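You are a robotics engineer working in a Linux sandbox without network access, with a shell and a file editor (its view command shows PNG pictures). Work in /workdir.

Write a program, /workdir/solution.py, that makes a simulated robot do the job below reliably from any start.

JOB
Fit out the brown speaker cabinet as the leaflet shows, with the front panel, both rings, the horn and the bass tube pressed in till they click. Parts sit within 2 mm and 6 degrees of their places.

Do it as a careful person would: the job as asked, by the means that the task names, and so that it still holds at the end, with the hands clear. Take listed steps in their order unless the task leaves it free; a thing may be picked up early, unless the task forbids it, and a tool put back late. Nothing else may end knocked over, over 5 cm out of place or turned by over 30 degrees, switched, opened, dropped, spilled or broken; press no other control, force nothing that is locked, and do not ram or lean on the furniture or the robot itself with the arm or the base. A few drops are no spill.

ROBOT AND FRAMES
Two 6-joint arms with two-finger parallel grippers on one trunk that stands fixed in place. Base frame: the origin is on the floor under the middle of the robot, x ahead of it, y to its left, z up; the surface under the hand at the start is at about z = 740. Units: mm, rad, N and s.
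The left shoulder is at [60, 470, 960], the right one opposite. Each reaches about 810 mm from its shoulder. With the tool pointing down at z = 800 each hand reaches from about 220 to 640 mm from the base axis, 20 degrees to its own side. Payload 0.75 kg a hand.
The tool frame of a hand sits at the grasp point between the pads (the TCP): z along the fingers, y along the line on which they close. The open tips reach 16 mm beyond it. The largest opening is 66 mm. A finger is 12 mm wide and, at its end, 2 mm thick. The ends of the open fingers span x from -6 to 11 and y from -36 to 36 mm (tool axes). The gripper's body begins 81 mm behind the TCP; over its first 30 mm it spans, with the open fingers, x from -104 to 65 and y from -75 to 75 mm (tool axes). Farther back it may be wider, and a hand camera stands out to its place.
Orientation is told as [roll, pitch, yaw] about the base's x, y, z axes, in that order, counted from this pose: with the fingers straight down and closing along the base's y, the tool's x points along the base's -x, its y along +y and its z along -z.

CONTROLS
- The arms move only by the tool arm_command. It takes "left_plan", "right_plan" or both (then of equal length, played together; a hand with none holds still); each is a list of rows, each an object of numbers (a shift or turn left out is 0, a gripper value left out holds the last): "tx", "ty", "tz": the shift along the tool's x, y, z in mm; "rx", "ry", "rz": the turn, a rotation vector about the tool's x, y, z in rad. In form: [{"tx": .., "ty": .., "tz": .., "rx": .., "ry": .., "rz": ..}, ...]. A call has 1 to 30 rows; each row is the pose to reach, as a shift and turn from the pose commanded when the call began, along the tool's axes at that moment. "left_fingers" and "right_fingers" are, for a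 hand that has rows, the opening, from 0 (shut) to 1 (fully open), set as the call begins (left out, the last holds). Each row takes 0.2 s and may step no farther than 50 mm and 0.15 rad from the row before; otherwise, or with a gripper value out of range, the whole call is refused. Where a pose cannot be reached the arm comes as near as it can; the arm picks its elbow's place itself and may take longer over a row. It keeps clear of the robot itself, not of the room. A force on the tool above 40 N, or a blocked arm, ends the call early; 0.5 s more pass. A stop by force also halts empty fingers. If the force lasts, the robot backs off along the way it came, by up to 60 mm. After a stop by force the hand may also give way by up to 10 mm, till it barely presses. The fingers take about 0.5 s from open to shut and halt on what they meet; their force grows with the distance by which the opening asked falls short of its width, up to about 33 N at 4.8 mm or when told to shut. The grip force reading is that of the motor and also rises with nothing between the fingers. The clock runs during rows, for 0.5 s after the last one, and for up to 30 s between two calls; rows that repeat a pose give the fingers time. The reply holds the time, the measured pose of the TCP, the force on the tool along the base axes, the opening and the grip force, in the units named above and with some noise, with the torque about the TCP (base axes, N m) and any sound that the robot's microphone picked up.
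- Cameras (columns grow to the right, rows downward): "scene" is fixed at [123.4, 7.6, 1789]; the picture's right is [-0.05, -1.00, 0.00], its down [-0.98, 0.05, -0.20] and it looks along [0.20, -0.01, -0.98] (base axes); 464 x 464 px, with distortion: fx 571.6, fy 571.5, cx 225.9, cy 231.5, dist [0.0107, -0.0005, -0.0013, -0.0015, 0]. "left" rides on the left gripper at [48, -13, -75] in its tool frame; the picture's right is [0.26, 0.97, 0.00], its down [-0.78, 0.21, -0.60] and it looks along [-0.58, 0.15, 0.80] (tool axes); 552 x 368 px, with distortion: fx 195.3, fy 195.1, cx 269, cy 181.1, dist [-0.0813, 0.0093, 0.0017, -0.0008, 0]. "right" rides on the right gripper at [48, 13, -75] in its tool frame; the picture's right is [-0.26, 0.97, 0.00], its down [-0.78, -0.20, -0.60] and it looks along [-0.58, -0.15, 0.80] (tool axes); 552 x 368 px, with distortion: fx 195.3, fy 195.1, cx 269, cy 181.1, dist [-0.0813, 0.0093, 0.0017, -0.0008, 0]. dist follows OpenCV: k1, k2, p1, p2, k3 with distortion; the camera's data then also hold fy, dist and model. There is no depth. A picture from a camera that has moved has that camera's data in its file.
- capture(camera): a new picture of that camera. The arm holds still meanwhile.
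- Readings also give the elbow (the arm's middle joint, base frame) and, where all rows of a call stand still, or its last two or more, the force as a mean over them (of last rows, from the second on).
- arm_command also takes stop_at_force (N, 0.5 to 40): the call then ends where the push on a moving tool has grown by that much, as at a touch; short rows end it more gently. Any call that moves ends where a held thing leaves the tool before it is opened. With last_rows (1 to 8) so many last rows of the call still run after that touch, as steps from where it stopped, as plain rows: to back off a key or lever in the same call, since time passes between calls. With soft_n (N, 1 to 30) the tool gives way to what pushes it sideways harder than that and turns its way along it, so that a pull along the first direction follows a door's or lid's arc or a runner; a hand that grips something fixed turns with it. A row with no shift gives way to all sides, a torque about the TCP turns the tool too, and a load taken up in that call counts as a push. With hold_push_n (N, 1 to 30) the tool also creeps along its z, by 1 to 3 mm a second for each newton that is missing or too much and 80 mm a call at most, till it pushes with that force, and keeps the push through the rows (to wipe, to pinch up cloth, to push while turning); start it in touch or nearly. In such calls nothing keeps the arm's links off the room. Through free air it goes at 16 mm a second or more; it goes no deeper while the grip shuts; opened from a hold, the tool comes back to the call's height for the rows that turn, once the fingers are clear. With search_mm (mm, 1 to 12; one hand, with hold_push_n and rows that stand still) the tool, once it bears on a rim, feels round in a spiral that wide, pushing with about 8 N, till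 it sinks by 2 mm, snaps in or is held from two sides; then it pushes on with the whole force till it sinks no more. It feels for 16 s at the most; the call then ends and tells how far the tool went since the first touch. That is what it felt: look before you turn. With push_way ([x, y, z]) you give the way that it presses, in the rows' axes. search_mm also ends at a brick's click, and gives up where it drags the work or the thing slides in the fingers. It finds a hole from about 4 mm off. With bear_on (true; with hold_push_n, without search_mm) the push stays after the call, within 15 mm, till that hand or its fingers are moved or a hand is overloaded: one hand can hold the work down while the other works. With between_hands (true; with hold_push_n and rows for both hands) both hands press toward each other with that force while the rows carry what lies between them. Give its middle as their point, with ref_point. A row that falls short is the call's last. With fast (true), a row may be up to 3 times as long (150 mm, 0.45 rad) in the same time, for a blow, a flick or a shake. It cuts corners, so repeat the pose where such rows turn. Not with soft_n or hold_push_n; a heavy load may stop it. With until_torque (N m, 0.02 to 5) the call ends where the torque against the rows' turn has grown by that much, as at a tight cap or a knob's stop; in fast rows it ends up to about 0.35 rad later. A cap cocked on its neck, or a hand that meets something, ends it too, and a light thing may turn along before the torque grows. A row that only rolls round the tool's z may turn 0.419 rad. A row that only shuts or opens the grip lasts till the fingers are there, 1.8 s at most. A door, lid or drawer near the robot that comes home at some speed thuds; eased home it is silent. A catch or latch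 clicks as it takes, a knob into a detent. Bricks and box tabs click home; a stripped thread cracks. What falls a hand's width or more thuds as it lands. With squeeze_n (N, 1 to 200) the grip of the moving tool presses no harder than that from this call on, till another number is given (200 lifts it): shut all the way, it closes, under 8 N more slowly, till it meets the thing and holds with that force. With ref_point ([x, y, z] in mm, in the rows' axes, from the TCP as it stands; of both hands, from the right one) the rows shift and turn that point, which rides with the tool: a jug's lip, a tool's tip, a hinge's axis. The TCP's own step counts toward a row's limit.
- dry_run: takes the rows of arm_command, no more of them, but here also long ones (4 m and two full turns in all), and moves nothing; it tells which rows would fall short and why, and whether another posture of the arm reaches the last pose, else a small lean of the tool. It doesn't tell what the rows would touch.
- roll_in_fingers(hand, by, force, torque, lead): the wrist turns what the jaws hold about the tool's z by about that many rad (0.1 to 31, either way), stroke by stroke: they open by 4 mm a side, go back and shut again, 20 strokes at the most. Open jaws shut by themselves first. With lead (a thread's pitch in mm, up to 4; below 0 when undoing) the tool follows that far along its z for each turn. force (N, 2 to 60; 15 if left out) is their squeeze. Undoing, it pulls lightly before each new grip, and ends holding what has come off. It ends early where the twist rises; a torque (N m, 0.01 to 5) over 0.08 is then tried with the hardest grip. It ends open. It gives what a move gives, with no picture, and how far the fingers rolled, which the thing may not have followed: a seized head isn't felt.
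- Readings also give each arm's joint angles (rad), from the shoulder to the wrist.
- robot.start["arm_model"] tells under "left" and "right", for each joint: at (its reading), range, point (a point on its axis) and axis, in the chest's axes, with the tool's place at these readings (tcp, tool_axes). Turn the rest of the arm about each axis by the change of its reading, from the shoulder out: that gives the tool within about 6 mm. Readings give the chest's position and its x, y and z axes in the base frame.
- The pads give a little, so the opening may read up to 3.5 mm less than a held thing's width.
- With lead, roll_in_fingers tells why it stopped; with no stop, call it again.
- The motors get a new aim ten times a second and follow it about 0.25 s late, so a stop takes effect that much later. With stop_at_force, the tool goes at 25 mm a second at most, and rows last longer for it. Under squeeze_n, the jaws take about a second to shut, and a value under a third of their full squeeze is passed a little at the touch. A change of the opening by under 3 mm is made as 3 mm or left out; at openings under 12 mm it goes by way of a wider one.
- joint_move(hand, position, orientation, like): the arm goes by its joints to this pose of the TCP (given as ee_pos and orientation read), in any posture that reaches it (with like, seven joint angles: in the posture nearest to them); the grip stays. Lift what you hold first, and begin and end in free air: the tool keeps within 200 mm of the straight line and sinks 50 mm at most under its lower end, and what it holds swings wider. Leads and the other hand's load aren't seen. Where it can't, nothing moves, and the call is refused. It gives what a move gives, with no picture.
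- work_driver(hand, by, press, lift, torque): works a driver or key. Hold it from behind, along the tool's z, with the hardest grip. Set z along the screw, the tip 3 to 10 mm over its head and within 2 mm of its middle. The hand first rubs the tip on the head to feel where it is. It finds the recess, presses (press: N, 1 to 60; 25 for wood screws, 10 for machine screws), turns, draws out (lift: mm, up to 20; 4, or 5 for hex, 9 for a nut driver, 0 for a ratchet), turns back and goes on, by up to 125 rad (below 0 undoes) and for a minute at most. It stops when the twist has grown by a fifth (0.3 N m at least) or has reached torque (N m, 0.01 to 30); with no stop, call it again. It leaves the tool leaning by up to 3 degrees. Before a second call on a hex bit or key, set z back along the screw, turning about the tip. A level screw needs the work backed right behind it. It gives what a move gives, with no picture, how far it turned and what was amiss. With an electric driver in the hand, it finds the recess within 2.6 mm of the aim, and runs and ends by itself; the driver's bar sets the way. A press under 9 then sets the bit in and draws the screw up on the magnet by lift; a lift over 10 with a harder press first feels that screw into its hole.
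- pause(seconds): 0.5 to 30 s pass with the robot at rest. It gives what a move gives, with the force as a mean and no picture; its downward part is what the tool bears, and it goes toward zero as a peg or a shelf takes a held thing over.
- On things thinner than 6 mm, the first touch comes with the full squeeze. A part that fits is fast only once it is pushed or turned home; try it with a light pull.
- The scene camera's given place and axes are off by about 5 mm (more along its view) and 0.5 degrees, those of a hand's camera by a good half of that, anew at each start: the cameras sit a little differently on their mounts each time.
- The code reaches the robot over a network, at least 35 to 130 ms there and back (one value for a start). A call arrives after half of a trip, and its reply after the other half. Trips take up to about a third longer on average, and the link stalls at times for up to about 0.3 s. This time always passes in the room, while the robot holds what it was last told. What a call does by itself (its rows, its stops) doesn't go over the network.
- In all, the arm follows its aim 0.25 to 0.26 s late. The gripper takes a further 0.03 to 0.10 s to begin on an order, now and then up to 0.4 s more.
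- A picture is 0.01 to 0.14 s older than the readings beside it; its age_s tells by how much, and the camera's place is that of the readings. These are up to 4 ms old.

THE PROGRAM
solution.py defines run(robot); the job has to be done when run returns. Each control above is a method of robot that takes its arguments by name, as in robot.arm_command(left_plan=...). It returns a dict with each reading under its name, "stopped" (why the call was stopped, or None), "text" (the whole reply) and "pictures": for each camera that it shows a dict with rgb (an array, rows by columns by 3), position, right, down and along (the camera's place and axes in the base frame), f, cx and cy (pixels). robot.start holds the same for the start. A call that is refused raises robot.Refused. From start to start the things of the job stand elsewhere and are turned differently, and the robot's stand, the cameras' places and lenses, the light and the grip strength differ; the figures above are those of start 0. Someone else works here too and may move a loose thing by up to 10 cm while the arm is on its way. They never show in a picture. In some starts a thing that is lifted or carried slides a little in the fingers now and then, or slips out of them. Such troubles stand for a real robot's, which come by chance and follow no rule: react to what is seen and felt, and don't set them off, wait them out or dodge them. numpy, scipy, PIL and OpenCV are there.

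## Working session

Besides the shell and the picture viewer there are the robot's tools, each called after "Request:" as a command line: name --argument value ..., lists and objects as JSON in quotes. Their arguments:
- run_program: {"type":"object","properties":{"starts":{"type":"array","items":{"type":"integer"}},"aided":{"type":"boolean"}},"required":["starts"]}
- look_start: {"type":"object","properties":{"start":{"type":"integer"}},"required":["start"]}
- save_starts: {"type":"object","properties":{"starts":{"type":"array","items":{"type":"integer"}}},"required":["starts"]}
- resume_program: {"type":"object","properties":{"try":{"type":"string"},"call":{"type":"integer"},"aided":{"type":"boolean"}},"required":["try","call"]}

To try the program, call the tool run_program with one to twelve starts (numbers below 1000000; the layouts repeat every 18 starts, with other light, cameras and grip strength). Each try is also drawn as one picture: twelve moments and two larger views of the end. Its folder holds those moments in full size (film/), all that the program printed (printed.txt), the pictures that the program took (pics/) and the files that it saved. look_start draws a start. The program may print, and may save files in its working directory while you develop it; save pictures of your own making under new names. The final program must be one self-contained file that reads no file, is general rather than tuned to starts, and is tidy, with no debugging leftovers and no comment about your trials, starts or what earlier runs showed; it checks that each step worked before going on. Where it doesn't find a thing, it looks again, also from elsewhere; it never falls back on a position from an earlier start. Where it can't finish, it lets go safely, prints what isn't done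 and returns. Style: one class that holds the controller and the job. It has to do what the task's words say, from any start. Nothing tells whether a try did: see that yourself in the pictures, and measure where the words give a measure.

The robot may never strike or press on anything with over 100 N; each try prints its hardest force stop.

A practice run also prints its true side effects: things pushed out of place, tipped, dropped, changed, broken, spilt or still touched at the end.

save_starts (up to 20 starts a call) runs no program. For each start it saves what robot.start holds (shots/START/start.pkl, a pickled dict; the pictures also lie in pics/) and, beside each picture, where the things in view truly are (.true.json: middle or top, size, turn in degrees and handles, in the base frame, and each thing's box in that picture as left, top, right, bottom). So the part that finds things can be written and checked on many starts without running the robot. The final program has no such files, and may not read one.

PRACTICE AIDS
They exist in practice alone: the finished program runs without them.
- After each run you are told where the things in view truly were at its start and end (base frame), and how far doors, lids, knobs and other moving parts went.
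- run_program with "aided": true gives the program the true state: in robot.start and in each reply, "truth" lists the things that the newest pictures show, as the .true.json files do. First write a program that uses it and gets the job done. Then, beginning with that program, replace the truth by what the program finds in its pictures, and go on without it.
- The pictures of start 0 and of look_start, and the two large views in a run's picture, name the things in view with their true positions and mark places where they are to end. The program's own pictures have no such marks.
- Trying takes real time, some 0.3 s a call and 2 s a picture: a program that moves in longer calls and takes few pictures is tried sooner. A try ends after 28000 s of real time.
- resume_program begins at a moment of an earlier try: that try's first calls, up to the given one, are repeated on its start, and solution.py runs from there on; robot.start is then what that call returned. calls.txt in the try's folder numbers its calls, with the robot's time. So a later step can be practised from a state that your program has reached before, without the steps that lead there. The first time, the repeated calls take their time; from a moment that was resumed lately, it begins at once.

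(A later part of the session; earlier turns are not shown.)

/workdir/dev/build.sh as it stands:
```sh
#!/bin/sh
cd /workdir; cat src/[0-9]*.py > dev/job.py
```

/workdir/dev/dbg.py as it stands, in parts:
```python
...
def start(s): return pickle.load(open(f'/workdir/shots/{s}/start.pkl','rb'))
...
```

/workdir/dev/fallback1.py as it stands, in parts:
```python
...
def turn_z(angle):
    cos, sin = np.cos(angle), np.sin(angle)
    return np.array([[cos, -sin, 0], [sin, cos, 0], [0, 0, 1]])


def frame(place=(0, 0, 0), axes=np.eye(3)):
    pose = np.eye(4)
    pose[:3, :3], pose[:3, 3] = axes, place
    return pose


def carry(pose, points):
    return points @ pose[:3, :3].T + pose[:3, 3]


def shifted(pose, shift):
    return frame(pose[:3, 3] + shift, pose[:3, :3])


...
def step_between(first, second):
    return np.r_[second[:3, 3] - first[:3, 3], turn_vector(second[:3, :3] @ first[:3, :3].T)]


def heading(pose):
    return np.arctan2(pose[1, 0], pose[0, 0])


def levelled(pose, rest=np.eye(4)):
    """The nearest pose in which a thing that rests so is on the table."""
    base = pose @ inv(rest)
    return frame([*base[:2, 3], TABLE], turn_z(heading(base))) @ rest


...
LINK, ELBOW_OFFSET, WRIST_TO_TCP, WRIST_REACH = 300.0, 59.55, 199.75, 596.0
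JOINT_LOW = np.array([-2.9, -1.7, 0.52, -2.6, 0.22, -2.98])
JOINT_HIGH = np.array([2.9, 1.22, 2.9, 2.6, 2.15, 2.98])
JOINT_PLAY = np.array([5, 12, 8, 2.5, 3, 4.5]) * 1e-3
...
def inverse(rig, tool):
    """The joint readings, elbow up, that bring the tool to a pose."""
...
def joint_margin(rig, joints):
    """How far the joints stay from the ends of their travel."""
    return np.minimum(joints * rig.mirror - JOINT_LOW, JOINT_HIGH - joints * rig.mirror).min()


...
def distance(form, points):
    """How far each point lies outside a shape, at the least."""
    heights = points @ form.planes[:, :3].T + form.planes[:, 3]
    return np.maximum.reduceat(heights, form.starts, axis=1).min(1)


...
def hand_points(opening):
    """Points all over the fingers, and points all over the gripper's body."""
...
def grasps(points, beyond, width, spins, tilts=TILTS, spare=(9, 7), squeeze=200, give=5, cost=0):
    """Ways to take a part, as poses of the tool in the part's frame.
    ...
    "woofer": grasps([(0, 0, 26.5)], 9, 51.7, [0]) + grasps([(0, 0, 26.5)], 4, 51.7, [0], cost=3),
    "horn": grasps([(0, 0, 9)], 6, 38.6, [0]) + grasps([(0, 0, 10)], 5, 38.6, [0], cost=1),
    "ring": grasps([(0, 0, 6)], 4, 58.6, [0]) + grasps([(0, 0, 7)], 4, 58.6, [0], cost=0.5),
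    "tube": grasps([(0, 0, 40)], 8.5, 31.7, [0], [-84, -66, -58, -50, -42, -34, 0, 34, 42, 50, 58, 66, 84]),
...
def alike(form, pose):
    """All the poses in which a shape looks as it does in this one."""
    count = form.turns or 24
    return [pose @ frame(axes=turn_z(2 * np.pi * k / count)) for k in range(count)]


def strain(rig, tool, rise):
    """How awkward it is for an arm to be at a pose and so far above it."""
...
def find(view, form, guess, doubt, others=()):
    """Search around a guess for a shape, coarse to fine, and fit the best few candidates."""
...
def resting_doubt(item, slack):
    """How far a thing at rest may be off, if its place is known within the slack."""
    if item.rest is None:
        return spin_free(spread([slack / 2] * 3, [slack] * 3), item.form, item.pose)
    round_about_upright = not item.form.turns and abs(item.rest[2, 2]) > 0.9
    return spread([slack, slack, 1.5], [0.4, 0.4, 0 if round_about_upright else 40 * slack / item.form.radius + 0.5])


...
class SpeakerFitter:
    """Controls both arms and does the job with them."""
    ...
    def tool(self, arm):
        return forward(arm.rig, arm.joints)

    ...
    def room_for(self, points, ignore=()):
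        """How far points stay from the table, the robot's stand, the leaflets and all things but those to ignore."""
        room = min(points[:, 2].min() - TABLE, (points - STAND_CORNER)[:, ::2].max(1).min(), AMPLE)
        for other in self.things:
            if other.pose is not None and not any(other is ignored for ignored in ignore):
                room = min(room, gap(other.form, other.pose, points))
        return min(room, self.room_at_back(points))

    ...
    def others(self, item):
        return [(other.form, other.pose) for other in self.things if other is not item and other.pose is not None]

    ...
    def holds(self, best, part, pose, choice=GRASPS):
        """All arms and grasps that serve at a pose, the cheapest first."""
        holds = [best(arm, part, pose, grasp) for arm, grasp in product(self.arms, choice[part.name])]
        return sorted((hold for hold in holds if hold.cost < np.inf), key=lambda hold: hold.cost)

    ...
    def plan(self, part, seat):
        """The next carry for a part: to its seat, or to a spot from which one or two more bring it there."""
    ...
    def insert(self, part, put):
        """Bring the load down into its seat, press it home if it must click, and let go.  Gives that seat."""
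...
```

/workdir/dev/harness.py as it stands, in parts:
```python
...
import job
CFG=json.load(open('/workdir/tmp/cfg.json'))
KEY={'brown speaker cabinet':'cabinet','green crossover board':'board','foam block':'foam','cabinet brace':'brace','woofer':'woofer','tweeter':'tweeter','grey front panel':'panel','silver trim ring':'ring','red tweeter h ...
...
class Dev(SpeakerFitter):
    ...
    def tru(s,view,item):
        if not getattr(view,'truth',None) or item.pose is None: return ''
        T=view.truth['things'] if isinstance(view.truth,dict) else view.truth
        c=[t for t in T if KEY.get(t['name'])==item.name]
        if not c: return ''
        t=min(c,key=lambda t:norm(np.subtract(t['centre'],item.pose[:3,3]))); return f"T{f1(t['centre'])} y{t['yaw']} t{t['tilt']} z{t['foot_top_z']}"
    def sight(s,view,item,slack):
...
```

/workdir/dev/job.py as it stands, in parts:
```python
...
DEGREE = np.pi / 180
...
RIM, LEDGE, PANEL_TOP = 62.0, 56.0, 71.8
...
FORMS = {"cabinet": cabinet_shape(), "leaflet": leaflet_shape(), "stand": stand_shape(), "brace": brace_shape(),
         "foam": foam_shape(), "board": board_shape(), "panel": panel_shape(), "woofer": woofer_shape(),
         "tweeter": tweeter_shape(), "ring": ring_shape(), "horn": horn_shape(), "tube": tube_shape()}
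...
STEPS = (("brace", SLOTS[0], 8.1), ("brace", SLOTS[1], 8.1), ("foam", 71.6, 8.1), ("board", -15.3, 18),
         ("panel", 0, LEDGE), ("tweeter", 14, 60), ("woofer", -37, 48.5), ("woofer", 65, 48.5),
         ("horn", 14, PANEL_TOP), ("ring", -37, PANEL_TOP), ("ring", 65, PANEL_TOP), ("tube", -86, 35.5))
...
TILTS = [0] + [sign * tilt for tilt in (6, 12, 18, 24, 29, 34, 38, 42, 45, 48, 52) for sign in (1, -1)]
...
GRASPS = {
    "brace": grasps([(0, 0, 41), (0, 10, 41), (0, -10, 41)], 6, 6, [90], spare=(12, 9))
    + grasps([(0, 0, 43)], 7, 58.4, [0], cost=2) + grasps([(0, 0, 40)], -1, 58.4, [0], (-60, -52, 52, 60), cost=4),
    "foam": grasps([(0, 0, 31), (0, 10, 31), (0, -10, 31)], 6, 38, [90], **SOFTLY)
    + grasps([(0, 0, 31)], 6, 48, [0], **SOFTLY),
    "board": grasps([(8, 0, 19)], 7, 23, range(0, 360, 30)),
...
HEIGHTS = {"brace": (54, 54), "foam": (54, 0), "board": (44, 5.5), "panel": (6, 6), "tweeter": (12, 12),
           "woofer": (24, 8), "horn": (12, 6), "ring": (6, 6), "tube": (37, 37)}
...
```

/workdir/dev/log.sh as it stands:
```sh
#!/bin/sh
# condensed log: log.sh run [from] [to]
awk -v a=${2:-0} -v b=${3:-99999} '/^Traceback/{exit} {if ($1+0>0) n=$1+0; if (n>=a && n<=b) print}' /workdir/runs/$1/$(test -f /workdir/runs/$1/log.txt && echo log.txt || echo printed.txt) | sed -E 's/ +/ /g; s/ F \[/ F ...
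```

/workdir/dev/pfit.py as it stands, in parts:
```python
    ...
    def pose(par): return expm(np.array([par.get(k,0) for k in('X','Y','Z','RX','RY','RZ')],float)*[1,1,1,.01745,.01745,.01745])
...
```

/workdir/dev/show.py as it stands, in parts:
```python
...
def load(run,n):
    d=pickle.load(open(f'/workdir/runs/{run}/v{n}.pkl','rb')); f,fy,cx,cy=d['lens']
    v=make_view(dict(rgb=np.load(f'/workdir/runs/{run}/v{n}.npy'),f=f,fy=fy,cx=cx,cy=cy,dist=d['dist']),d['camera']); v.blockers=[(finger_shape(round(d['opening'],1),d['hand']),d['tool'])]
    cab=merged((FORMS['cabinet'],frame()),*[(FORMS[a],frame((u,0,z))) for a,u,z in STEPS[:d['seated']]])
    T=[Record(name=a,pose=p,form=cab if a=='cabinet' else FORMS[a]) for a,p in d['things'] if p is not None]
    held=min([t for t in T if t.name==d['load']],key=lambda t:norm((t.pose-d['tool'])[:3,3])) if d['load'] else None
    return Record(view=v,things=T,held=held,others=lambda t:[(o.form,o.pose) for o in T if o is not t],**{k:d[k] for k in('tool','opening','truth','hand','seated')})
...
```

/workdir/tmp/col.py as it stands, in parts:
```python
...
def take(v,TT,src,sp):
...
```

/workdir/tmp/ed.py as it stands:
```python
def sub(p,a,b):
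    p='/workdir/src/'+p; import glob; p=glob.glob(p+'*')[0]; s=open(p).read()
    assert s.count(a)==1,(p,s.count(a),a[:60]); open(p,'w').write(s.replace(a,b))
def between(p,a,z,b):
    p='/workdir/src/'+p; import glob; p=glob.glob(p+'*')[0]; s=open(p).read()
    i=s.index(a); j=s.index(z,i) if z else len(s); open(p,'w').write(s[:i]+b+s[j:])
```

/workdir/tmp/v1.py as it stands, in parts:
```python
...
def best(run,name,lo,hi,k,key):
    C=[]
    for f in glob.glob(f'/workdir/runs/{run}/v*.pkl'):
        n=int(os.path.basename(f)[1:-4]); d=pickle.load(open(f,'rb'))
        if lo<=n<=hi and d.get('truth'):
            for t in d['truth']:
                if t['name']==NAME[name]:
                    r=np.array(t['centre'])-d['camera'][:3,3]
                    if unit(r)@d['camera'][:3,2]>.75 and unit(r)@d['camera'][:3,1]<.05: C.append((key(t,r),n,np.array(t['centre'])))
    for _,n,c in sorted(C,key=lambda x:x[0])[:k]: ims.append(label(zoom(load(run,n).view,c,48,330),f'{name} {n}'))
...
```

```bash
cd /workdir; cat > dev/check.py <<'E'
"""check.py RUN... : true offsets of the parts from their seats, from the last truth that shows each"""
from dbg import *
import sys,re
from harness import KEY
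for run in sys.argv[1:]:
    fs=sorted(glob.glob(f'/workdir/runs/{run}/v*.pkl'),key=lambda f:int(re.findall(r'v(\d+)',f)[-1])); last={}; way=None
    for f in fs:
        d=pickle.load(open(f,'rb')); T=d['truth']
        if not T: continue
        T=T['things'] if isinstance(T,dict) else T
        cab=[t for t in T if KEY.get(t['name'])=='cabinet']
        if not cab: continue
        C=frame([*cab[0]['centre'][:2],740],turn_z((cab[0]['yaw']+90)*DEGREE))
        for k,(name,u,z) in enumerate(STEPS):
            if d['seated']<k: continue
            c=[(carry(inv(C),np.array(t['centre'],float))-[u,0,z+(FORMS[name].high[2]+FORMS[name].low[2])/2],t) for t in T if KEY.get(t['name'])==name]
            c=[x for x in c if norm(x[0])<12]
            if c:
                o,t=min(c,key=lambda x:norm(x[0])); yaw=(t['yaw']-cab[0]['yaw']+90)%180-90 if FORMS[name].turns else 0
                last[k]=f"{name[:2]}({o[0]:.0f},{o[1]:.0f},{o[2]:.0f}"+(f" y{yaw:.0f}" if abs(yaw)>1 else '')+(f" t{t['tilt']}" if t['tilt']>1 else '')+')'
    print(run,' '.join(last.get(k,'--').replace('-0','0').replace('(0,0,0)','') for k in range(12)))
E
cd dev; python3 check.py $(cd ../runs; ls -d 048_*) 045_start40 046_start47; cd ..; sh dev/log.sh 048_start59 50 190 | grep -v "STATE again" | cut -c1-140 | head -50
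```

```text
048_start55 br(0,-1,0) br(0,-1,0) fo(2,-1,0) bo pa tw wo(0,0,1) wo(0,0,1) ho ri(0,-1,0) ri tu(0,0,2)
048_start57 br br fo bo pa tw(1,0,0) wo(0,-1,1) wo(0,0,1) ho ri(0,-1,0) ri tu(0,-2,2)
048_start59 br br fo(1,1,0 y-2) bo pa tw(0,1,0) wo(1,1,1) wo(0,1,1) ho ri(0,1,0) ri(0,1,0) tu(1,0,2)
048_start60 br br fo bo(0,-1,0) pa tw(0,-1,0) wo(0,0,1) wo(0,0,1) -- -- -- --
048_start61 br(0,1,0) br fo(0,1,0) bo(-1,0,0) pa tw(0,1,0) wo(0,0,1) wo(0,0,1) ho ri ri(0,-1,0) tu(0,1,2)
048_start62 br(1,-1,0) br fo(-1,0,0) bo(0,1,0) pa tw(0,1,0) wo(0,0,1) wo(0,1,1) ho(0,1,0) ri ri tu(1,0,2)
048_start67 br(0,-1,0) br fo(0,1,0) bo(-1,-1,0) pa tw wo(-1,1,1) wo(-1,0,1) ho ri ri tu(-1,0,2)
048_start69 br(0,1,0) br(1,1,0) fo(0,1,0) bo pa tw(1,0,0) wo(0,1,1) wo(1,0,1) ho ri(0,1,0) ri tu(1,0,2)
045_start40 br(1,1,0) br(0,1,0) fo(-1,1,0) bo pa tw wo(1,0,1) wo(0,0,1) ho(0,1,0) ri ri tu(0,-1,2)
046_start47 br br(0,-1,0) fo bo(0,-1,0) pa tw(0,-1,0) wo(0,0,1) wo(1,-1,1) ho(0,-1,0) ri(0,1,0) ri(0,-1,0) tu(0,0,2)
54 calibrated left [514.3 -66.2 740] [662.4 -12 740]
62 seek panel 6 [527.7 -198.1 -2]
62 seek rack 6 [578 175.3 -174.8]
62 seek foam 6 [491.5 153.9 -6.4]
62 seek board 6 [426.6 132.8 25.1]
62 seek woofer 6 [474.5 -302.7 22.6]
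62 seek woofer 6 [575.7 -288.9 11.3]
62 seek ring 6 [397.5 44.7 -6.5]
62 seek ring 6 [482.3 58.3 0]
62 seek horn 6 [567.6 39.2 -1.9]
62 seek tweeter 6 [395.6 -281.6 99]
62 seek tube 6 [407.2 255.5 134.9]
62 edge 336.5933518933533
62 STATE 0 brace
62 plan brace 5.8 left w6 tilt 29 drop 0 seat (0s)
62 plan brace 5.6 left w6 tilt 29 drop 0 seat (0s)
66 sight brace q0.72 n147 [1 1.1 1.2][-0.1 -0.1 0.2] T[559 180 768] y-84 t0 z[745, 792]
74 lower left 0.1 calls 2 miss [1.7 -1.6 -0.1][-0.1 0 -0.1] F[-2.7 1.9 1.3]
77 shut w4.9 28.1
79 load q78/81 [0.3 0 -0.1][0.5 -0.4 0.2] w4.9 T[558 180 788] y-85 t1 z[765, 812]
81 load SLID q62/69 [0.4 -0.2 -0.3][1 -0.1 0.4] w4.9 T[453 -55 855] y-96 t1 z[831, 879]
87 load q67/68/61/49/39/55/64/46 [0 0 0][0 -0.2 0] w4.9 T[454 -54 834] y-95 t1 z[810, 858]
93 load q59/62/55/57/37/46/48/45 [-0.1 0 0][0.1 0 0] w4.9 T[453 -53 832] y-95 t1 z[808, 856]
95 lined up 13 [0.9 -0.2 2.2][-0.1 -0.1 0] F[-2.3 2.1 1.2]
99 lower left 43.6 calls 4 miss [-3.2 1.8 -43.6][0.9 0.4 -0.3] F[2.1 0.7 10.2]
Trying again: the brace catches on its way in.
100 plan brace 5.2 left w6 tilt 29 drop 0 seat (0s)
102 load SLID q59/67/66/67/41/38/43/47 [0.7 -0.4 -0.2][0.6 0.9 -0.3] w4.9 T[456 -56 860] y-95 t0 z[836, 883]
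106 load q62/63/54/61/37/41/47/36 [-0.4 0 -0.2][0.1 0.5 0] w4.9 T[453 -53 829] y-95 t1 z[805, 853]
108 lined up 5 [-0.7 -0.4 1.2][0 0 -0.1] F[1.8 -1.7 1.7]
114 lower left 42.6 calls 6 miss [-1.6 2 -42.6][0.9 0.7 0] F[-3.9 4.7 5.3]
Trying again: the brace catches on its way in.
116 plan brace 6.7 left w6 tilt 29 drop 0 seat (0s)
118 load q66/66/64/67/47/32/57/59 [0 0 -0.1][0 0.5 0.1] w4.9 T[456 -56 860] y-94 t2 z[836, 884]
124 load q61/64/63/61/35/45/54/42 [-0.1 0 -0.1][0.1 0.1 0] w4.9 T[455 -56 833] y-95 t1 z[810, 857]
127 lined up 8 [0.3 0.1 2.7][0.3 0.1 0.1] F[-5.7 5.8 0.3]
143 lower left 0.3 calls 16 miss [0.7 -0.5 -0.3][-0.3 -0.2 0] F[-4.7 5.5 1.7]
146 seated q70/76/89 [0.2 -0.5 0.4][0 0.1 -0.4] T[455 -56 771] y-95 t0 z[748, 795]
146 STATE 1 brace
146 plan brace 11.8 left w6 tilt 18 drop 0 relay [360.6 -26] (1s)
149 sight brace q0.69 n135 [-1.2 -0.1 0.4][0 0 -0.7] T[606 185 768] y-85 t0 z[745, 792]
159 lower left 0.5 calls 5 miss [-1.2 0.9 -0.5][0.5 0.3 -0.2] F[-0.5 0.2 1.4]
160 shut w4.9 28.3
162 load SLID q57/70 [1.6 -0.5 1.8][1.9 2.4 -0.5] w4.9 T[605 186 794] y-85 t1 z[770, 818]
165 load SLID q62/72 [-1.7 0.3 -0.2][-0.3 -1.7 0.8] w4.9 T[365 -22 814] y-90 t3 z[789, 839]
172 lower left 0.2 calls 3 miss [0.9 -0.1 -0.2][-0.5 -0.2 -0.1] F[-2.9 3.1 1.2]
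175 sight brace q0.77 n170 [-1.1 0.8 -0.9][-0.3 -0.1 0.1] T[365 -21 763] y-89 t0 z[740, 787]
175 plan brace 4.3 right w6 tilt 24 drop 0 seat (0s)
```

```bash
cd /workdir; cat > dev/rel.py <<'E'
"""rel.py NAME RUN...: believed and true offsets of the load from its seat, in the cabinet's axes"""
from dbg import *
import sys,re
from show import load
from harness import KEY
def rows(run,name):
    fs=sorted(int(re.findall(r'v(\d+)',f)[-1]) for f in glob.glob(f'/workdir/runs/{run}/v*.pkl'))
    for n in fs:
        raw=pickle.load(open(f'/workdir/runs/{run}/v{n}.pkl','rb'))
        if not raw['load'] or name not in(raw['load'],'all'): continue
        nm,u,z=STEPS[raw['seated']]; C=raw['things'][0][1]
        P=min([p for a,p in raw['things'] if a==nm],key=lambda p:norm((p-raw['tool'])[:3,3]))
        o=carry(inv(C),P[:3,3])-[u,0,z]
        if norm(o[:2])>8 or o[2]>HEIGHTS[nm][1]+22: continue
        T=raw['truth']; T=T['things'] if isinstance(T,dict) else T
        cab=[t for t in T if KEY.get(t['name'])=='cabinet']; c=[t for t in T if KEY.get(t['name'])==nm]
        if not cab or not c: continue
        d=load(run,n); cb=d.things[0]; cb.rest=frame()
        f=find(d.view,cb.form,levelled(cb.pose),resting_doubt(cb,1.2),d.others(cb))
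        mid=(FORMS[nm].high+FORMS[nm].low)/2
        b=carry(inv(f.pose)@P,mid)-mid-[u,0,z]
        Ct=frame([*cab[0]['centre'][:2],740],turn_z((cab[0]['yaw']+90)*DEGREE))
        t=min((carry(inv(Ct),np.array(t['centre'],float))-mid-[u,0,z] for t in c),key=lambda v:norm(v-b))
        yield Record(n=n,name=nm,hand=d.hand,b=b,t=t,q=f.quality,shift=step_between(cb.pose,f.pose),tilt=np.arccos(-d.tool[2,2])/DEGREE)
if __name__=='__main__':
    for run in sys.argv[2:]:
        for r in rows(run,sys.argv[1]): print(run[-7:],r.n,r.name[:3],r.hand[0],'tilt%.0f'%r.tilt,'bel',r.b.round(1),'err',(r.t-r.b).round(1),'q%.2f'%r.q,r.shift[:3].round(1))
E
cd dev; python3 rel.py brace 048_start59 048_start67 048_start55 048_start57 048_start61 | sed -E 's/ +/ /g; s/\[ /[/g'
```

```text
start59 87 bra l tilt29 bel [0.1 0.6 62.6] err [-0.4 0.6 0. ] q0.69 [-0.6 0.1 -0.1]
start59 93 bra l tilt29 bel [-1.2 1.4 60.9] err [-0.2 0.7 -0.3] q0.69 [0.3 -0.2 0.2]
start59 106 bra l tilt30 bel [-1.5 2.2 57.4] err [0. -0.1 0.2] q0.69 [0.2 0.4 0.2]
start59 124 bra l tilt30 bel [-0.1 0.3 62. ] err [-0.2 -0.1 -0.3] q0.69 [0.1 -0. 0.2]
start59 202 bra r tilt24 bel [-1. -1.6 62.2] err [0.3 -0.4 0.4] q0.79 [-0.4 0.2 -0.1]
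start67 89 bra l tilt18 bel [0.7 -2.1 63.8] err [-0.7 0.1 0.8] q0.73 [-0.2 -0.2 -0.5]
start67 96 bra l tilt18 bel [-0.2 -0.3 65. ] err [-0.8 0.3 -0.3] q0.73 [-0.2 0.4 -0.3]
start67 111 bra l tilt17 bel [0.1 1.1 63.4] err [-0.1 -0.1 0.3] q0.72 [-0.1 -0.3 -0.5]
start67 119 bra l tilt18 bel [0.6 1.4 63.2] err [-0.6 -0.4 -0.6] q0.71 [0.1 -0.1 0.3]
start67 135 bra l tilt18 bel [-0.2 0.6 62.5] err [0.2 1.5 0.2] q0.72 [-0.2 -0. -0.1]
start67 143 bra l tilt18 bel [0.9 0.5 65. ] err [0.1 1.7 0.7] q0.73 [-0. 0. 0.]
start67 152 bra l tilt18 bel [0.2 0.1 63.7] err [-0.2 1. 1. ] q0.71 [-0.1 0. -0.2]
start67 201 bra l tilt12 bel [-0.9 0.3 62.2] err [0.9 -0.2 0.4] q0.79 [0.1 -0.1 0.2]
start67 210 bra l tilt13 bel [-2.7 0.7 59.1] err [0.7 -0.5 1.5] q0.81 [-0. 0.1 0. ]
start67 217 bra l tilt12 bel [1. 0.4 64.2] err [0. -0.2 -0.5] q0.80 [-0.3 -0. -0.7]
start67 293 bra r tilt13 bel [-0.4 -0.2 64.6] err [-0.6 0.6 1. ] q0.71 [-0.2 -0. -0.1]
start67 333 bra r tilt17 bel [-0.4 -4.1 30.9] err [0.4 4.5 -7.2] q0.71 [-0.5 0.3 -0.2]
start67 344 bra r tilt17 bel [-1. -0. 62.3] err [1. 0.4 0.4] q0.74 [0.2 0.2 0.2]
start67 353 bra r tilt17 bel [0.4 0.5 65.1] err [0.6 -0.1 0.6] q0.75 [-0.4 -0.4 -0. ]
start67 360 bra r tilt17 bel [-0.7 0. 64.7] err [0.7 0.4 -0.1] q0.72 [-0.3 0.3 -0.1]
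start55 88 bra r tilt24 bel [-0.5 0.2 63.8] err [0.4 -0.8 0.8] q0.80 [-0.1 0.1 0.1]
start55 170 bra r tilt1 bel [0.3 -0.7 63. ] err [-0.2 1.2 -2.3] q0.77 [-0.2 0. -0. ]
start55 177 bra r tilt0 bel [0.2 -0.2 63.7] err [-0.2 0.6 0.9] q0.78 [0.1 0.1 -0.1]
start57 80 bra l tilt6 bel [0.1 0.3 63.8] err [-1.1 0.6 0.8] q0.76 [0.3 -0.3 0.9]
start57 162 bra r tilt13 bel [-0.1 -1.8 63.5] err [0.1 0.4 0.2] q0.84 [0.1 0.2 0.3]
start61 82 bra l tilt11 bel [-0. 0.7 64. ] err [-0.2 -1.1 0.7] q0.80 [-0.1 -0.3 -0.1]
start61 160 bra r tilt18 bel [-1.5 -0.3 61.5] err [-0.4 1. -0.8] q0.81 [-0.3 -0.3 0.2]
```

```bash
cd /workdir/dev; python3 aims.py 048_start59 82 114 | cut -c1-150; cd ..; sh dev/log.sh 048_start67 85 162 | grep -E "lined|lower|Try" | cut -c1-120
```

```text
82 l r3  daim   2 -53  92   4 -86 -17 | dj   3 -24  81   2 -87  -9 | lead   3 -43   3   6  -4  -8 | [ 1.7 -0.9 -8.8] [7.2, -7.2, -0.1]
83 l r1  daim  -9  30   7   1   0  -5 | dj  -0   4   3   3   4  -9 | lead  -6 -17   7   3  -9  -5 | [-1.4  0.9 -4. ] [-0.5, 0.2, 0.7]
84 l r1  daim  -1   2   5   0  -7  -3 | dj  -2   3   0   2  -3  -3 | lead  -5 -18  12   1 -12  -4 | [ 1.2  0.5 -1.5] [-0.7, 0.7, 1.4]
85 l r1  daim   0   1   4   4  -6  -2 | dj  -0   3   2   0  -6  -2 | lead  -4 -19  15   5 -12  -4 | [ 0.7 -0.1 -2. ] [1.1, -1.5, 1.5]
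86 l r1  daim   0   0   6   2  -5  -2 | dj  -0   1  14   4  -9  -5 | lead  -4 -20   6   3  -9  -1 | [-1.1  0.9 -4.9] [1.9, -2.6, 0.9]
88 l r1  daim  10   7   0  -0  -6  -3 | dj  -0   3   6   0 -10  -0 | lead   6 -16   1   3  -4  -5 | [ 0.7  0.2 -3.5] [-1.6, 1.7, 0.4]
89 l r1  daim   1   4  -0  -0  -7  -3 | dj  -0  10  -3  -0   5  -2 | lead   7 -22   3   3 -16  -5 | [-1.   0.9 -6. ] [-5.7, 6.2, 0.8]
90 l r4  daim   2 -37 -38 -14  44  26 | dj   2 -17 -16 -11  28  16 | lead   7 -43 -18   0  -1   4 | [-0.9 -0.3 14.5] [0.1, -1.3, -2.1]
91 l r1  daim   1  30   0   0 -22 -11 | dj  -0  -1   1   2 -18  -2 | lead   7 -11 -19  -1  -5  -5 | [ 2.7 -2.   1.8] [-5.3, 6.2, -0.8]
92 l r1  daim   0   2  30  -0   0  -2 | dj   2   4  16  -2  -5  -5 | lead   6 -14  -5   1   1  -2 | [-2.6  1.7 -8.5] [1.0, -0.8, 1.2]
94 l r1  daim   1   5  -0   0 -21  -3 | dj   0   5   3  -2 -16   0 | lead   6 -13  -7   2  -4  -5 | [ 1.8 -1.1 -3. ] [-1.2, 1.5, 0.9]
95 l r1  daim -14   4   8  11  -4  -8 | dj  -1   4   9  11  -7 -10 | lead  -7 -13  -9   3  -0  -3 | [-1.2  0.2 -4.6] [-2.3, 2.1, 1.2]
96 l r1  daim  -1   9   7   4 -16  -8 | dj  -2  14  -1   3  -6  -6 | lead  -5 -17  -1   4 -11  -6 | [ 0.5  0.7 -8.1] [-1.1, 2.0, 0.7]
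97 l r1  daim   0  10   9   6 -16 -10 | dj  -1   3   1  -1 -16  -3 | lead  -5 -10   7  11 -11 -12 | [ 2.6 -0.9 -1.1] [0.0, 0.8, 3.4]
98 l r1  daim  13   3   4  -0  -7  -2 | dj  -2  -1   6  10  -9  -8 | lead  10  -6   4   0  -9  -5 | [ 0.6 -0.6 -0.4] [3.0, -0.7, 9.9]
99 l r1  daim  -0   3   4  -0  -6  -4 | dj  -0  -2   5   4  -7  -3 | lead   9  -2   3  -3  -8  -7 | [ 0.2 -0.2 -0.1] [2.1, 0.7, 10.2]
100 l r5  daim  -3 -63 -50  -8  54  33 | dj   1 -25 -29 -13  48  17 | lead   6 -40 -19   2  -1   9 | [-0.4 -0.3 22.9] [0.1, 0.8, -2.5]
101 l r6  daim   4  14 -46 -20  70  35 | dj   2  -7 -63 -15  74  35 | lead   7 -19  -1  -3  -5  10 | [-1.8 -0.8 21.9] [-2.2, 3.4, 1.1]
103 l r4  daim  -1 -35  94  21 -78 -45 | dj   2  -5  78   7 -66 -21 | lead   4 -49  15  12 -18 -14 | [ -2.5   2.5 -21. ] [6.2, -6.2, -1.8]
104 l r1  daim -13   0  13  10 -20 -12 | dj  -3  -4  16  15 -22 -21 | lead  -5 -46  12   7 -16  -6 | [ 1.4 -0.7 -1.1] [4.6, -5.6, -0.7]
105 l r1  daim   0  30   6   4  -8  -5 | dj  -1   3  21   4 -15  -5 | lead  -4 -18  -3   7  -9  -5 | [-0.8  2.2 -8.4] [-5.1, 5.0, 0.9]
107 l r1  daim  -2  -0  21  11 -27 -15 | dj  -2   1   6   9 -21 -11 | lead  -5 -19  12   8 -15 -10 | [ 2.3 -1.7 -1. ] [0.8, -1.4, 1.6]
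108 l r1  daim  -0   0   1   3   1  -2 | dj  -1   1   7   3  -5  -5 | lead  -4 -20   6   8  -9  -7 | [-0.2  0.7 -2.5] [1.8, -1.7, 1.7]
109 l r1  daim  12   8   9   2 -16  -7 | dj   0  -0  19   9 -18 -12 | lead   8 -12  -4   1  -7  -2 | [-0.9  0.2 -5.1] [-0.4, 0.4, 1.9]
110 l r1  daim  -1   4  -0  -0 -15  -9 | dj   0   3  -0   1 -14  -9 | lead   6 -12  -3   1  -9  -2 | [ 1.6 -1.3 -1.2] [-1.7, 1.7, 1.2]
111 l r1  daim  -0   5  13   9  -5  -0 | dj   1   2  12   3 -11  -2 | lead   5  -9  -3   6  -3  -1 | [-1.4  0.4 -5. ] [1.1, -1.1, 0.7]
112 l r1  daim -11  -0   0   0 -14  -8 | dj  -1   1   0   3  -3   0 | lead  -5 -10  -4   3 -13  -8 | [ 0.5 -0.2 -0.2] [-3.9, 4.2, 2.5]
113 l r1  daim  -1   4   0   0  -3  -4 | dj   0   1  -0   0  -4  -5 | lead  -6  -7  -3   3 -12  -7 | [ 0.6 -0.4 -0.2] [-3.4, 1.9, 5.3]
114 l r1  daim   0   4  -0  -0  -3  -1 | dj  -0   0   0   1  -2  -2 | lead  -6  -4  -4   2 -12  -7 | [ 0.2 -0.2 -0.1] [-3.9, 4.7, 5.3]
[-0.53 -0.38  2.22  0.06  1.21 -0.25]
100 lined up 16 [0 0.5 0.7][-0.2 0.4 0] F[0.3 -0.2 1.3]
103 lower left 51.9 calls 3 miss [-2.2 2.4 -51.9][0.8 0.2 0.1] F[-1.1 2 7.9]
Trying again: the brace catches on its way in.
121 lined up 14 [-0.2 -0.8 1.9][-0.3 -0.2 0.1] F[-2.9 3.5 0.1]
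127 lower left 40.9 calls 6 miss [-0.9 2.5 -40.9][0.6 0.3 -0.1] F[-3.7 4.1 8.2]
Trying again: the brace catches on its way in.
155 lined up 23 [0.3 0.6 1.3][0 0.3 0] F[-2.3 4.3 0]
158 lower left 51.3 calls 3 miss [-2.1 3.6 -51.3][0.8 0.5 -0.1] F[-1.6 2.7 6.5]
Trying again: the brace catches on its way in.
```

```bash
cd /workdir; sh dev/log.sh 048_start67 159 375 | grep -v "STATE again" | grep -vE "lower left (-?0|1\.)|plan" | sed -E 's/ z\[.*//' | cut -c1-130 | head -50
```

```text
162 load SLID q76/88 [0.3 0.4 -0.1][-0.6 0.1 0] w5 T[436 131 810] y0 t0
189 lower left -1.5 calls 2 miss [1.1 -0.6 1.5][-0.8 -0.8 -0.1] F[-4 4 0.3]
190 shut w5 32.7
192 load SLID q75/84 [-0.3 -0.4 -1.1][0.4 -0.1 0.2] w5 T[437 131 788] y0 t1
195 sight cabinet q0.80 n692 [0.6 -1.2 -0.1][0.2 0.4 0.4] T[455 -54 771] y-89 t0
195 load q83/85 [0.2 0 0.1][-0.1 0.7 0.2] w5 T[387 -54 853] y90 t1
201 load q84/82 [0 0 0][-0.1 0.1 0.2] w5 T[389 -55 834] y92 t1
210 load q85/82 [0.3 0 0.1][-0.1 0.6 0.1] w5 T[387 -55 832] y92 t1
217 load q84/81 [0.3 0 0][-0.1 0.6 0.2] w5 T[390 -55 835] y92 t1
222 lined up 26 [-0.4 -0.6 0.5][-0.3 -0.2 0] F[1.7 -1.7 0.9]
234 seated q86/77 [0.4 0.6 0.2][-0.1 -0.2 0.1] T[389 -55 771] y91 t0
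234 STATE 1 brace
237 sight brace q0.88 n103 [-1.4 1.1 0.6][0.3 -0.2 0.1] T[557 141 768] y-90 t0
246 lower left -1 calls 4 miss [-1.5 0.5 1][0 0.5 0.3] F[-0.7 -0.1 1]
247 shut w4.8 33.4
249 load SLID q82/89 [-0.5 -0.3 1.5][0.1 -0.8 0.4] w4.8 T[561 140 798] y-90 t1
253 load q88/88 [0 0 -0.1][0 0.1 -0.2] w4.8 T[316 33 809] y90 t1
262 lower left 2.6 calls 5 miss [-0.1 -0.6 -2.6][-0.1 0 -0.2] F[-3.7 5.9 8.8]
271 sight brace q0.83 n157 [0.7 0.5 -1.5][0.5 0.1 0] T[316 36 763] y90 t0
280 lower left -2.2 calls 3 miss [0.3 2.1 2.2][0 -0.5 -0.2] F[-0.6 -2.1 0.2]
282 shut w5 32.9
284 load SLID q81/88 [-0.7 0.2 -0.3][-1.1 0.6 0.2] w5 T[316 33 781] y90 t2
Trying again: the brace has slid in the fingers.
288 load q68/71 [0.1 0 -0.1][0 0.2 0] w5 T[489 -55 854] y91 t0
293 load q67/72 [0.1 0 -0.2][0.1 0.3 0] w5 T[489 -53 837] y92 t1
297 lined up 8 [-0.4 0.1 2.4][-0.2 0.1 0] F[1.3 1.4 0.8]
315 seated q71/61/88 [0.1 -5.6 6.1][6.5 -0.7 0.5] T[490 -53 771] y91 t0
Trying again: the brace isn't home.
319 sight brace q0.97 n78 [-2.2 0.4 2.1][-1.9 3.4 -0.6] T[490 -53 771] y91 t0
330 lower left -2.9 calls 5 miss [0.8 0.6 2.9][-0.2 0.2 0] F[1 1.1 1.7]
331 shut w5 33.0
333 load SLID q45/80 [0.8 1.5 3][-1.5 -4.1 -0.5] w5 T[490 -53 795] y91 t1
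Trying again: the brace has slid in the fingers.
337 sight cabinet q0.70 n755 [-1.3 0 -0.2][0.3 0 0] T[454 -54 771] y-89 t0
337 load SLID q70/80 [-0.6 -0.3 4.9][-0.3 -0.5 -0.4] w5 T[492 -51 855] y91 t0
Trying again: the brace has slid in the fingers.
339 load q82/83 [-0.1 0 0][0 0 0] w5 T[492 -51 862] y91 t1
344 load q75/77 [0.1 0 0][0 0.1 0] w5 T[489 -53 834] y91 t1
353 load q80/81 [0 0 -0.1][0 -0.1 0] w5 T[490 -53 837] y91 t1
360 load q75/77 [0 0 -0.1][0.1 0 0] w5 T[489 -53 836] y91 t1
364 lined up 24 [0.6 0.2 0.2][0.2 0 0.1] F[-1.3 -0.7 0.9]
```

```bash
cd /workdir/dev; ls ../runs/048_start60 | grep state | tr '\n' ' '; cat > ../tmp/st.py <<'E'
import sys; sys.path.insert(0,'/workdir/dev')
from dbg import *
def state(run,n):
    d=SpeakerFitter.__new__(SpeakerFitter); vars(d).update(pickle.load(open(f'/workdir/runs/{run}/state_{n}.pkl','rb'))); return d
def parts(d,name): return [t for t in d.things if t.name==name]
E
cat > ../tmp/horn.py <<'E'
from st import *
d=state('048_start60',581); part=parts(d,'horn')[0]
print([(t.name,t.pose[:2,3].round()) for t in d.things],d.leaflet.pose[:2,3],heading(d.leaflet.pose)/DEGREE)
for arm in d.arms:
    print(arm.hand,arm.rig.shoulder,arm.rig.offsets/DEGREE)
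    for g in GRASPS['horn'][:23]:
        P=alike(part.form,part.pose); S=[strain(arm.rig,p@g.tool,25) for p in P]; out=[]
        for p,s in zip(P,S):
            if s<np.inf:
                tool=p@g.tool; f,b=hand_points(round(g.taking))
                out.append('%.1f|%.1f,%.1f,%.0f'%(s,d.room_for(carry(tool,f[f[:,2]>12]),[part]),d.room_for(carry(tool,f[f[:,2]<=12]),[part]),d.room_for(carry(tool,b),[part])))
        if out: print('  ',round(np.arcsin(g.tool[0,2])/DEGREE),out)
E
python3 ../tmp/horn.py
```

```text
state_142.pkl state_177.pkl state_224.pkl state_253.pkl state_356.pkl state_405.pkl state_468.pkl state_503.pkl state_539.pkl state_56.pkl state_581.pkl state_84.pkl [('cabinet', array([ 493., -149.])), ('ring', array([389., -44.])), ('ring', array([515., -26.])), ('horn', array([603.,  -6.])), ('tube', array([555., 218.])), ('stand', array([541.,  94.]))] [654.05 -82.91] -1.3974531907703147
right [  60.   -470.    960.18] [ 0.    0.27 -0.84  3.58  0.16  0.92]
   -42 ['7.4|-0.7,1.9,-3', '4.4|-0.7,1.9,-4']
   42 ['4.0|-0.3,2.4,-4', '4.8|-0.3,2.4,-3']
   -45 ['5.1|-0.7,1.6,-3', '5.4|-0.7,1.6,-7', '4.2|-0.7,1.6,-7']
   45 ['5.7|-0.3,2.1,-0', '3.8|-0.3,2.1,-5', '4.1|-0.3,2.1,-4']
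   -48 ['4.8|-0.7,1.4,-8', '4.3|-0.7,1.4,-8']
   48 ['4.9|-0.3,1.9,-3', '7.6|-0.3,1.9,-6', '4.1|-0.3,1.9,-7']
   -52 ['5.0|-0.7,1.1,-18']
   52 ['5.0|-0.3,1.6,-5', '8.1|-0.3,1.6,-8']
left [ 46.75 474.4  960.09] [-1.2  -0.18  0.02  1.56 -0.43  0.21]
```

```bash
cd /workdir/dev; cat > ../tmp/horn2.py <<'E'
from st import *
d=state('048_start60',581); part=parts(d,'horn')[0]
arm=d.arms[1]
for tilt in (45,48,52,56,60):
  for sg in (1,-1):
    g=grasps([(0,0,10)],5,38.6,[0],[tilt*sg])[0]
    P=[part.pose@frame(axes=turn_z(a*DEGREE)) for a in range(0,360,3)]
    J=[inverse(arm.rig,p@g.tool) for p in P]; k=np.argmax([joint_margin(arm.rig,j) for j in J]); tool=P[k]@g.tool; f,b=hand_points(round(g.taking))
    print(tilt*sg,(J[k]*arm.rig.mirror).round(2),(inverse(arm.rig,shifted(tool,25*Z))*arm.rig.mirror).round(2),norm(tool[:3,3]-WRIST_TO_TCP*tool[:3,2]-arm.rig.shoulder).round(),'%.1f,%.1f,%.0f'%(d.room_for(carry(tool,f[f[:,2]>12]),[part]),d.room_for(carry(tool,f[f[:,2]<=12]),[part]),d.room_for(carry(tool,b),[part])))
arm=d.arms[0]
for tilt in (38,40,42,45,48):
  for sg in (1,-1):
    g=grasps([(0,0,10)],5,38.6,[0],[tilt*sg])[0]; out=[]
    for a in range(0,360,4):
        tool=part.pose@frame(axes=turn_z(a*DEGREE))@g.tool
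        if strain(arm.rig,tool,25)<np.inf:
            B=carry(tool,b); k=np.argmin(distance(d.cabinet.form,carry(inv(d.cabinet.pose),B)))
            out.append('%.0f'%d.room_for(B,[part]))
    print(tilt*sg,' '.join(out),b[k])
r=start(0); print(r['arm_model']['left'])
E
python3 ../tmp/horn2.py
```

```text
45 [-0.72  1.24  0.69 -0.09  0.43 -2.98] [-0.72  1.19  0.72 -0.09  0.46 -2.99] 587.0 1.1,3.4,-2
-45 [-0.73  1.26  0.64  0.02  0.46  0.01] [-0.73  1.2   0.67  0.02  0.49  0.01] 591.0 1.5,3.9,14
48 [-0.75  1.22  0.77  0.18  0.32  2.96] [-0.75  1.16  0.8   0.16  0.35  2.97] 581.0 1.1,3.1,-6
-48 [-0.73  1.23  0.74  0.02  0.35  0.02] [-0.73  1.17  0.76  0.02  0.37  0.02] 584.0 1.4,3.7,12
52 [-0.78  1.21  0.83  0.7   0.26  2.37] [-0.78  1.15  0.86  0.64  0.28  2.43] 575.0 1.0,2.8,-17
-52 [-0.76  1.21  0.82  0.48  0.24 -0.52] [-0.76  1.15  0.85  0.44  0.27 -0.47] 577.0 1.4,3.3,4
56 [-0.8   1.21  0.87  1.2   0.25  1.83] [-0.8   1.15  0.91  1.11  0.26  1.92] 571.0 1.0,2.4,-27
-56 [-0.8   1.21  0.85  1.12  0.26 -1.23] [-0.8   1.15  0.89  1.04  0.27 -1.14] 574.0 1.5,2.2,0
60 [-0.8   1.21  0.92  1.7   0.24  1.33] [-0.8   1.15  0.96  1.6   0.24  1.44] 566.0 1.1,2.1,-38
-60 [-0.8   1.21  0.9   1.62  0.24 -1.73] [-0.8   1.15  0.94  1.52  0.24 -1.62] 568.0 1.5,1.0,-3
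38 -4 -6 -8 -8 [ -85.    30.  -126.8]
-38  [ -85.    30.  -126.8]
40 -3 -5 -6 -7 -5 -6 [ -60.    30.  -115.2]
-40 0 -0 -0 -0 -3 -5 [  66.  -30. -115.]
42 -3 -4 -5 -6 -6 -6 -6 -9 [-85.  30. -92.]
-42 -2 -3 -3 -3 -3 -4 -5 -5 -5 [  66.  -18. -115.]
45 -2 -4 -6 -7 -7 -7 -7 -7 -9 -15 [ -85.    30.  -103.6]
-45 -1 -4 -2 -4 -6 -8 -5 -3 -5 -6 -6 [  54.  -30. -115.]
48 -6 -6 -6 -6 -6 -8 -8 -9 -13 -14 [ -85.    30.  -115.2]
-48 -3 -4 -5 -5 -5 -5 -5 -4 -6 -1 [ 30.   -80.   -93.25]
{'at': [0.6908, 0.06597, 0.0, 1.61268, 0.00052, 1.48353, 0.68836], 'range': [[-3.05433, 3.05433], [-1.81514, 1.22173], [0.0, 0.0], [0.03491, 3.10669], [-3.05433, 3.05433], [-1.8326, 2.19911], [-3.05433, 3.05433]], 'point': [[60.0, 470.0, -48.0], [60.0, 470.0, 0.0], [60.0, 470.0, 0.0], [121.1, 419.5, 295.4], [274.3, 292.8, 273.9], [350.9, 229.5, 263.1], [349.2, 230.8, 158.4]], 'axis': [[0.0, 0.0, -1.0], [0.6371, 0.7708, 0.0], [0.0, 0.0, 0.0], [0.6371, 0.7708, 0.0], [-0.7663, 0.6334, 0.1078], [0.6371, 0.7708, -0.0005], [0.0162, -0.0128, 0.9998]], 'slides': [False, False, False, False, False, False, False], 'tcp': [347.8, 232.1, 63.4], 'tool_axes': [[-0.9999, 0.0014, 0.0154], [0.0016, 0.9999, 0.0128], [-0.0154, 0.0128, -0.9998]]}
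```

```bash
cd /workdir; cat > tmp/e3.py <<'E'
import sys; sys.path.insert(0,'/workdir/tmp')
from ed import *
sub('10','JOINT_LOW = np.array([-2.9, -1.7, 0.52, -2.6, 0.22, -2.98])','JOINT_LOW = np.array([-2.9, -1.7, 0.52, -2.6, 0.19, -2.98])')
sub('10','JOINT_HIGH = np.array([2.9, 1.22,','JOINT_HIGH = np.array([2.9, 1.238,')
sub('25','count = form.turns or 24','count = form.turns or 48')
sub('25','''grasps([(0, 0, 10)], 5, 38.6, [0], cost=1),''','''grasps([(0, 0, 10)], 5, 38.6, [0], cost=1)
    + grasps([(0, 0, 10)], 2, 38.6, [0], TILTS[11:], cost=4),''')
E
python3 tmp/e3.py; sh dev/build.sh; cd dev; cat > ../tmp/horn3.py <<'E'
from st import *
d=state('048_start60',581); part=parts(d,'horn')[0]
for h in d.holds(d.best_take,part,part.pose): print(h.arm.hand,round(np.arcsin(h.grasp.tool[0,2])/DEGREE),h.grasp.cost,'%.1f'%h.cost,(inverse(h.arm.rig,h.pose@h.grasp.tool)*h.arm.rig.mirror).round(3))
t=time.time(); p=d.plan(part,frame((14,0,PANEL_TOP))); print(p.cost,p.take.arm.hand,p.rest is None,time.time()-t)
E
python3 ../tmp/horn3.py; cd ..; for r in 048_start59 048_start62 048_start61; do sh dev/log.sh $r | grep -B3 -A2 -E "wasn't where|reach that|held up" | sed -E 's/ z\[.*//' | cut -c1-150; done
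```

```text
left 52 1.0 10.8 [-0.75  1.21  0.82  0.27  0.22 -0.27]
right 38 4.0 11.5 [ 0.75  1.21  0.68 -0.32  0.62  0.38]
left 48 4.0 11.7 [-0.75  1.21  0.76  0.17  0.34 -0.17]
left 52 4.0 12.3 [-0.79  1.2   0.82  0.72  0.29 -0.81]
right 48 1.0 18.0 [ 0.82  1.21  0.76 -0.89  0.58  1.12]
right 38 1.0 21.9 [ 0.72  1.2   0.69 -0.15  0.59  0.12]
right 48 4.0 25.2 [ 0.83  1.2   0.79 -0.9   0.58  1.14]
right -45 4.0 38.7 [ 0.82  1.21  0.76 -0.79  0.61 -2.1 ]
right 42 1.0 46.6 [ 0.78  1.21  0.72 -0.56  0.59  0.71]
right 52 1.0 50.8 [ 0.83  1.2   0.84 -1.09  0.53  1.32]
21.552835827606657 right True 12.210652589797974
347 plan board 3.3 right w23 tilt 12 drop 0 seat (0s)
354 sight board FAIL q0.07 n174 [0 0 0][0 0 0] T[367 -65 751] y-180 t0
354 seek board 1 [362.5 -68.4 -90.1]
Trying again: the board wasn't where it had been seen.
354 STATE again
354 plan board 3.7 right w23 tilt 6 drop 0 seat (0s)
217 plan foam 16 left w48 tilt 0 drop 0 relay [319.5 44] (2s)
223 sight foam FAIL q0.10 n134 [0 0 0][0 0 0] T[372 159 758] y-144 t0
223 seek foam 1 [366.6 158.7 -55]
Trying again: the foam wasn't where it had been seen.
223 STATE again
223 plan foam 16.1 left w38 tilt 0 drop 0 relay [319.5 44] (2s)
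276 load q79/82 [-0.9 0 -0.1][0 1.5 -0.1] w22.4 T[380 125 779] y-79 t1
278 load q66/67/65/68/62/52/37/40 [-0.8 0 -0.2][0.1 1.2 -0.1] w22.4 T[439 -39 839] y-87 t2
291 load SLID q71/79 [-2.4 -0.1 0.7][0.1 -4.9 -0.2] w22.4 T[441 -42 785] y-86 t2
Trying again: the left arm can't reach that far.
297 plan board 5.8 left w23 tilt 18 drop 0 seat (0s)
299 load SLID q63/69 [1.5 0 -0.7][0.4 6.6 0.3] w22.4 T[434 -30 847] y-86 t4
--
706 press True [-0.9 -0.7 -0.8][-0.2 0.4 -0.1] [-3.1 -2.8 11.2]z828.6 [-0.5 -2 15.7]z828.5 [3.8 1.4 18.7]z827.8 [0.6 1.5 -1.1]z827.7
708 STATE 11 tube
708 plan tube 10 left w32 tilt 42 drop 7 seat (2s)
Trying again: the left hand is held up.
722 STATE again
724 plan tube 10.6 left w32 tilt 34 drop 9 seat (3s)
```

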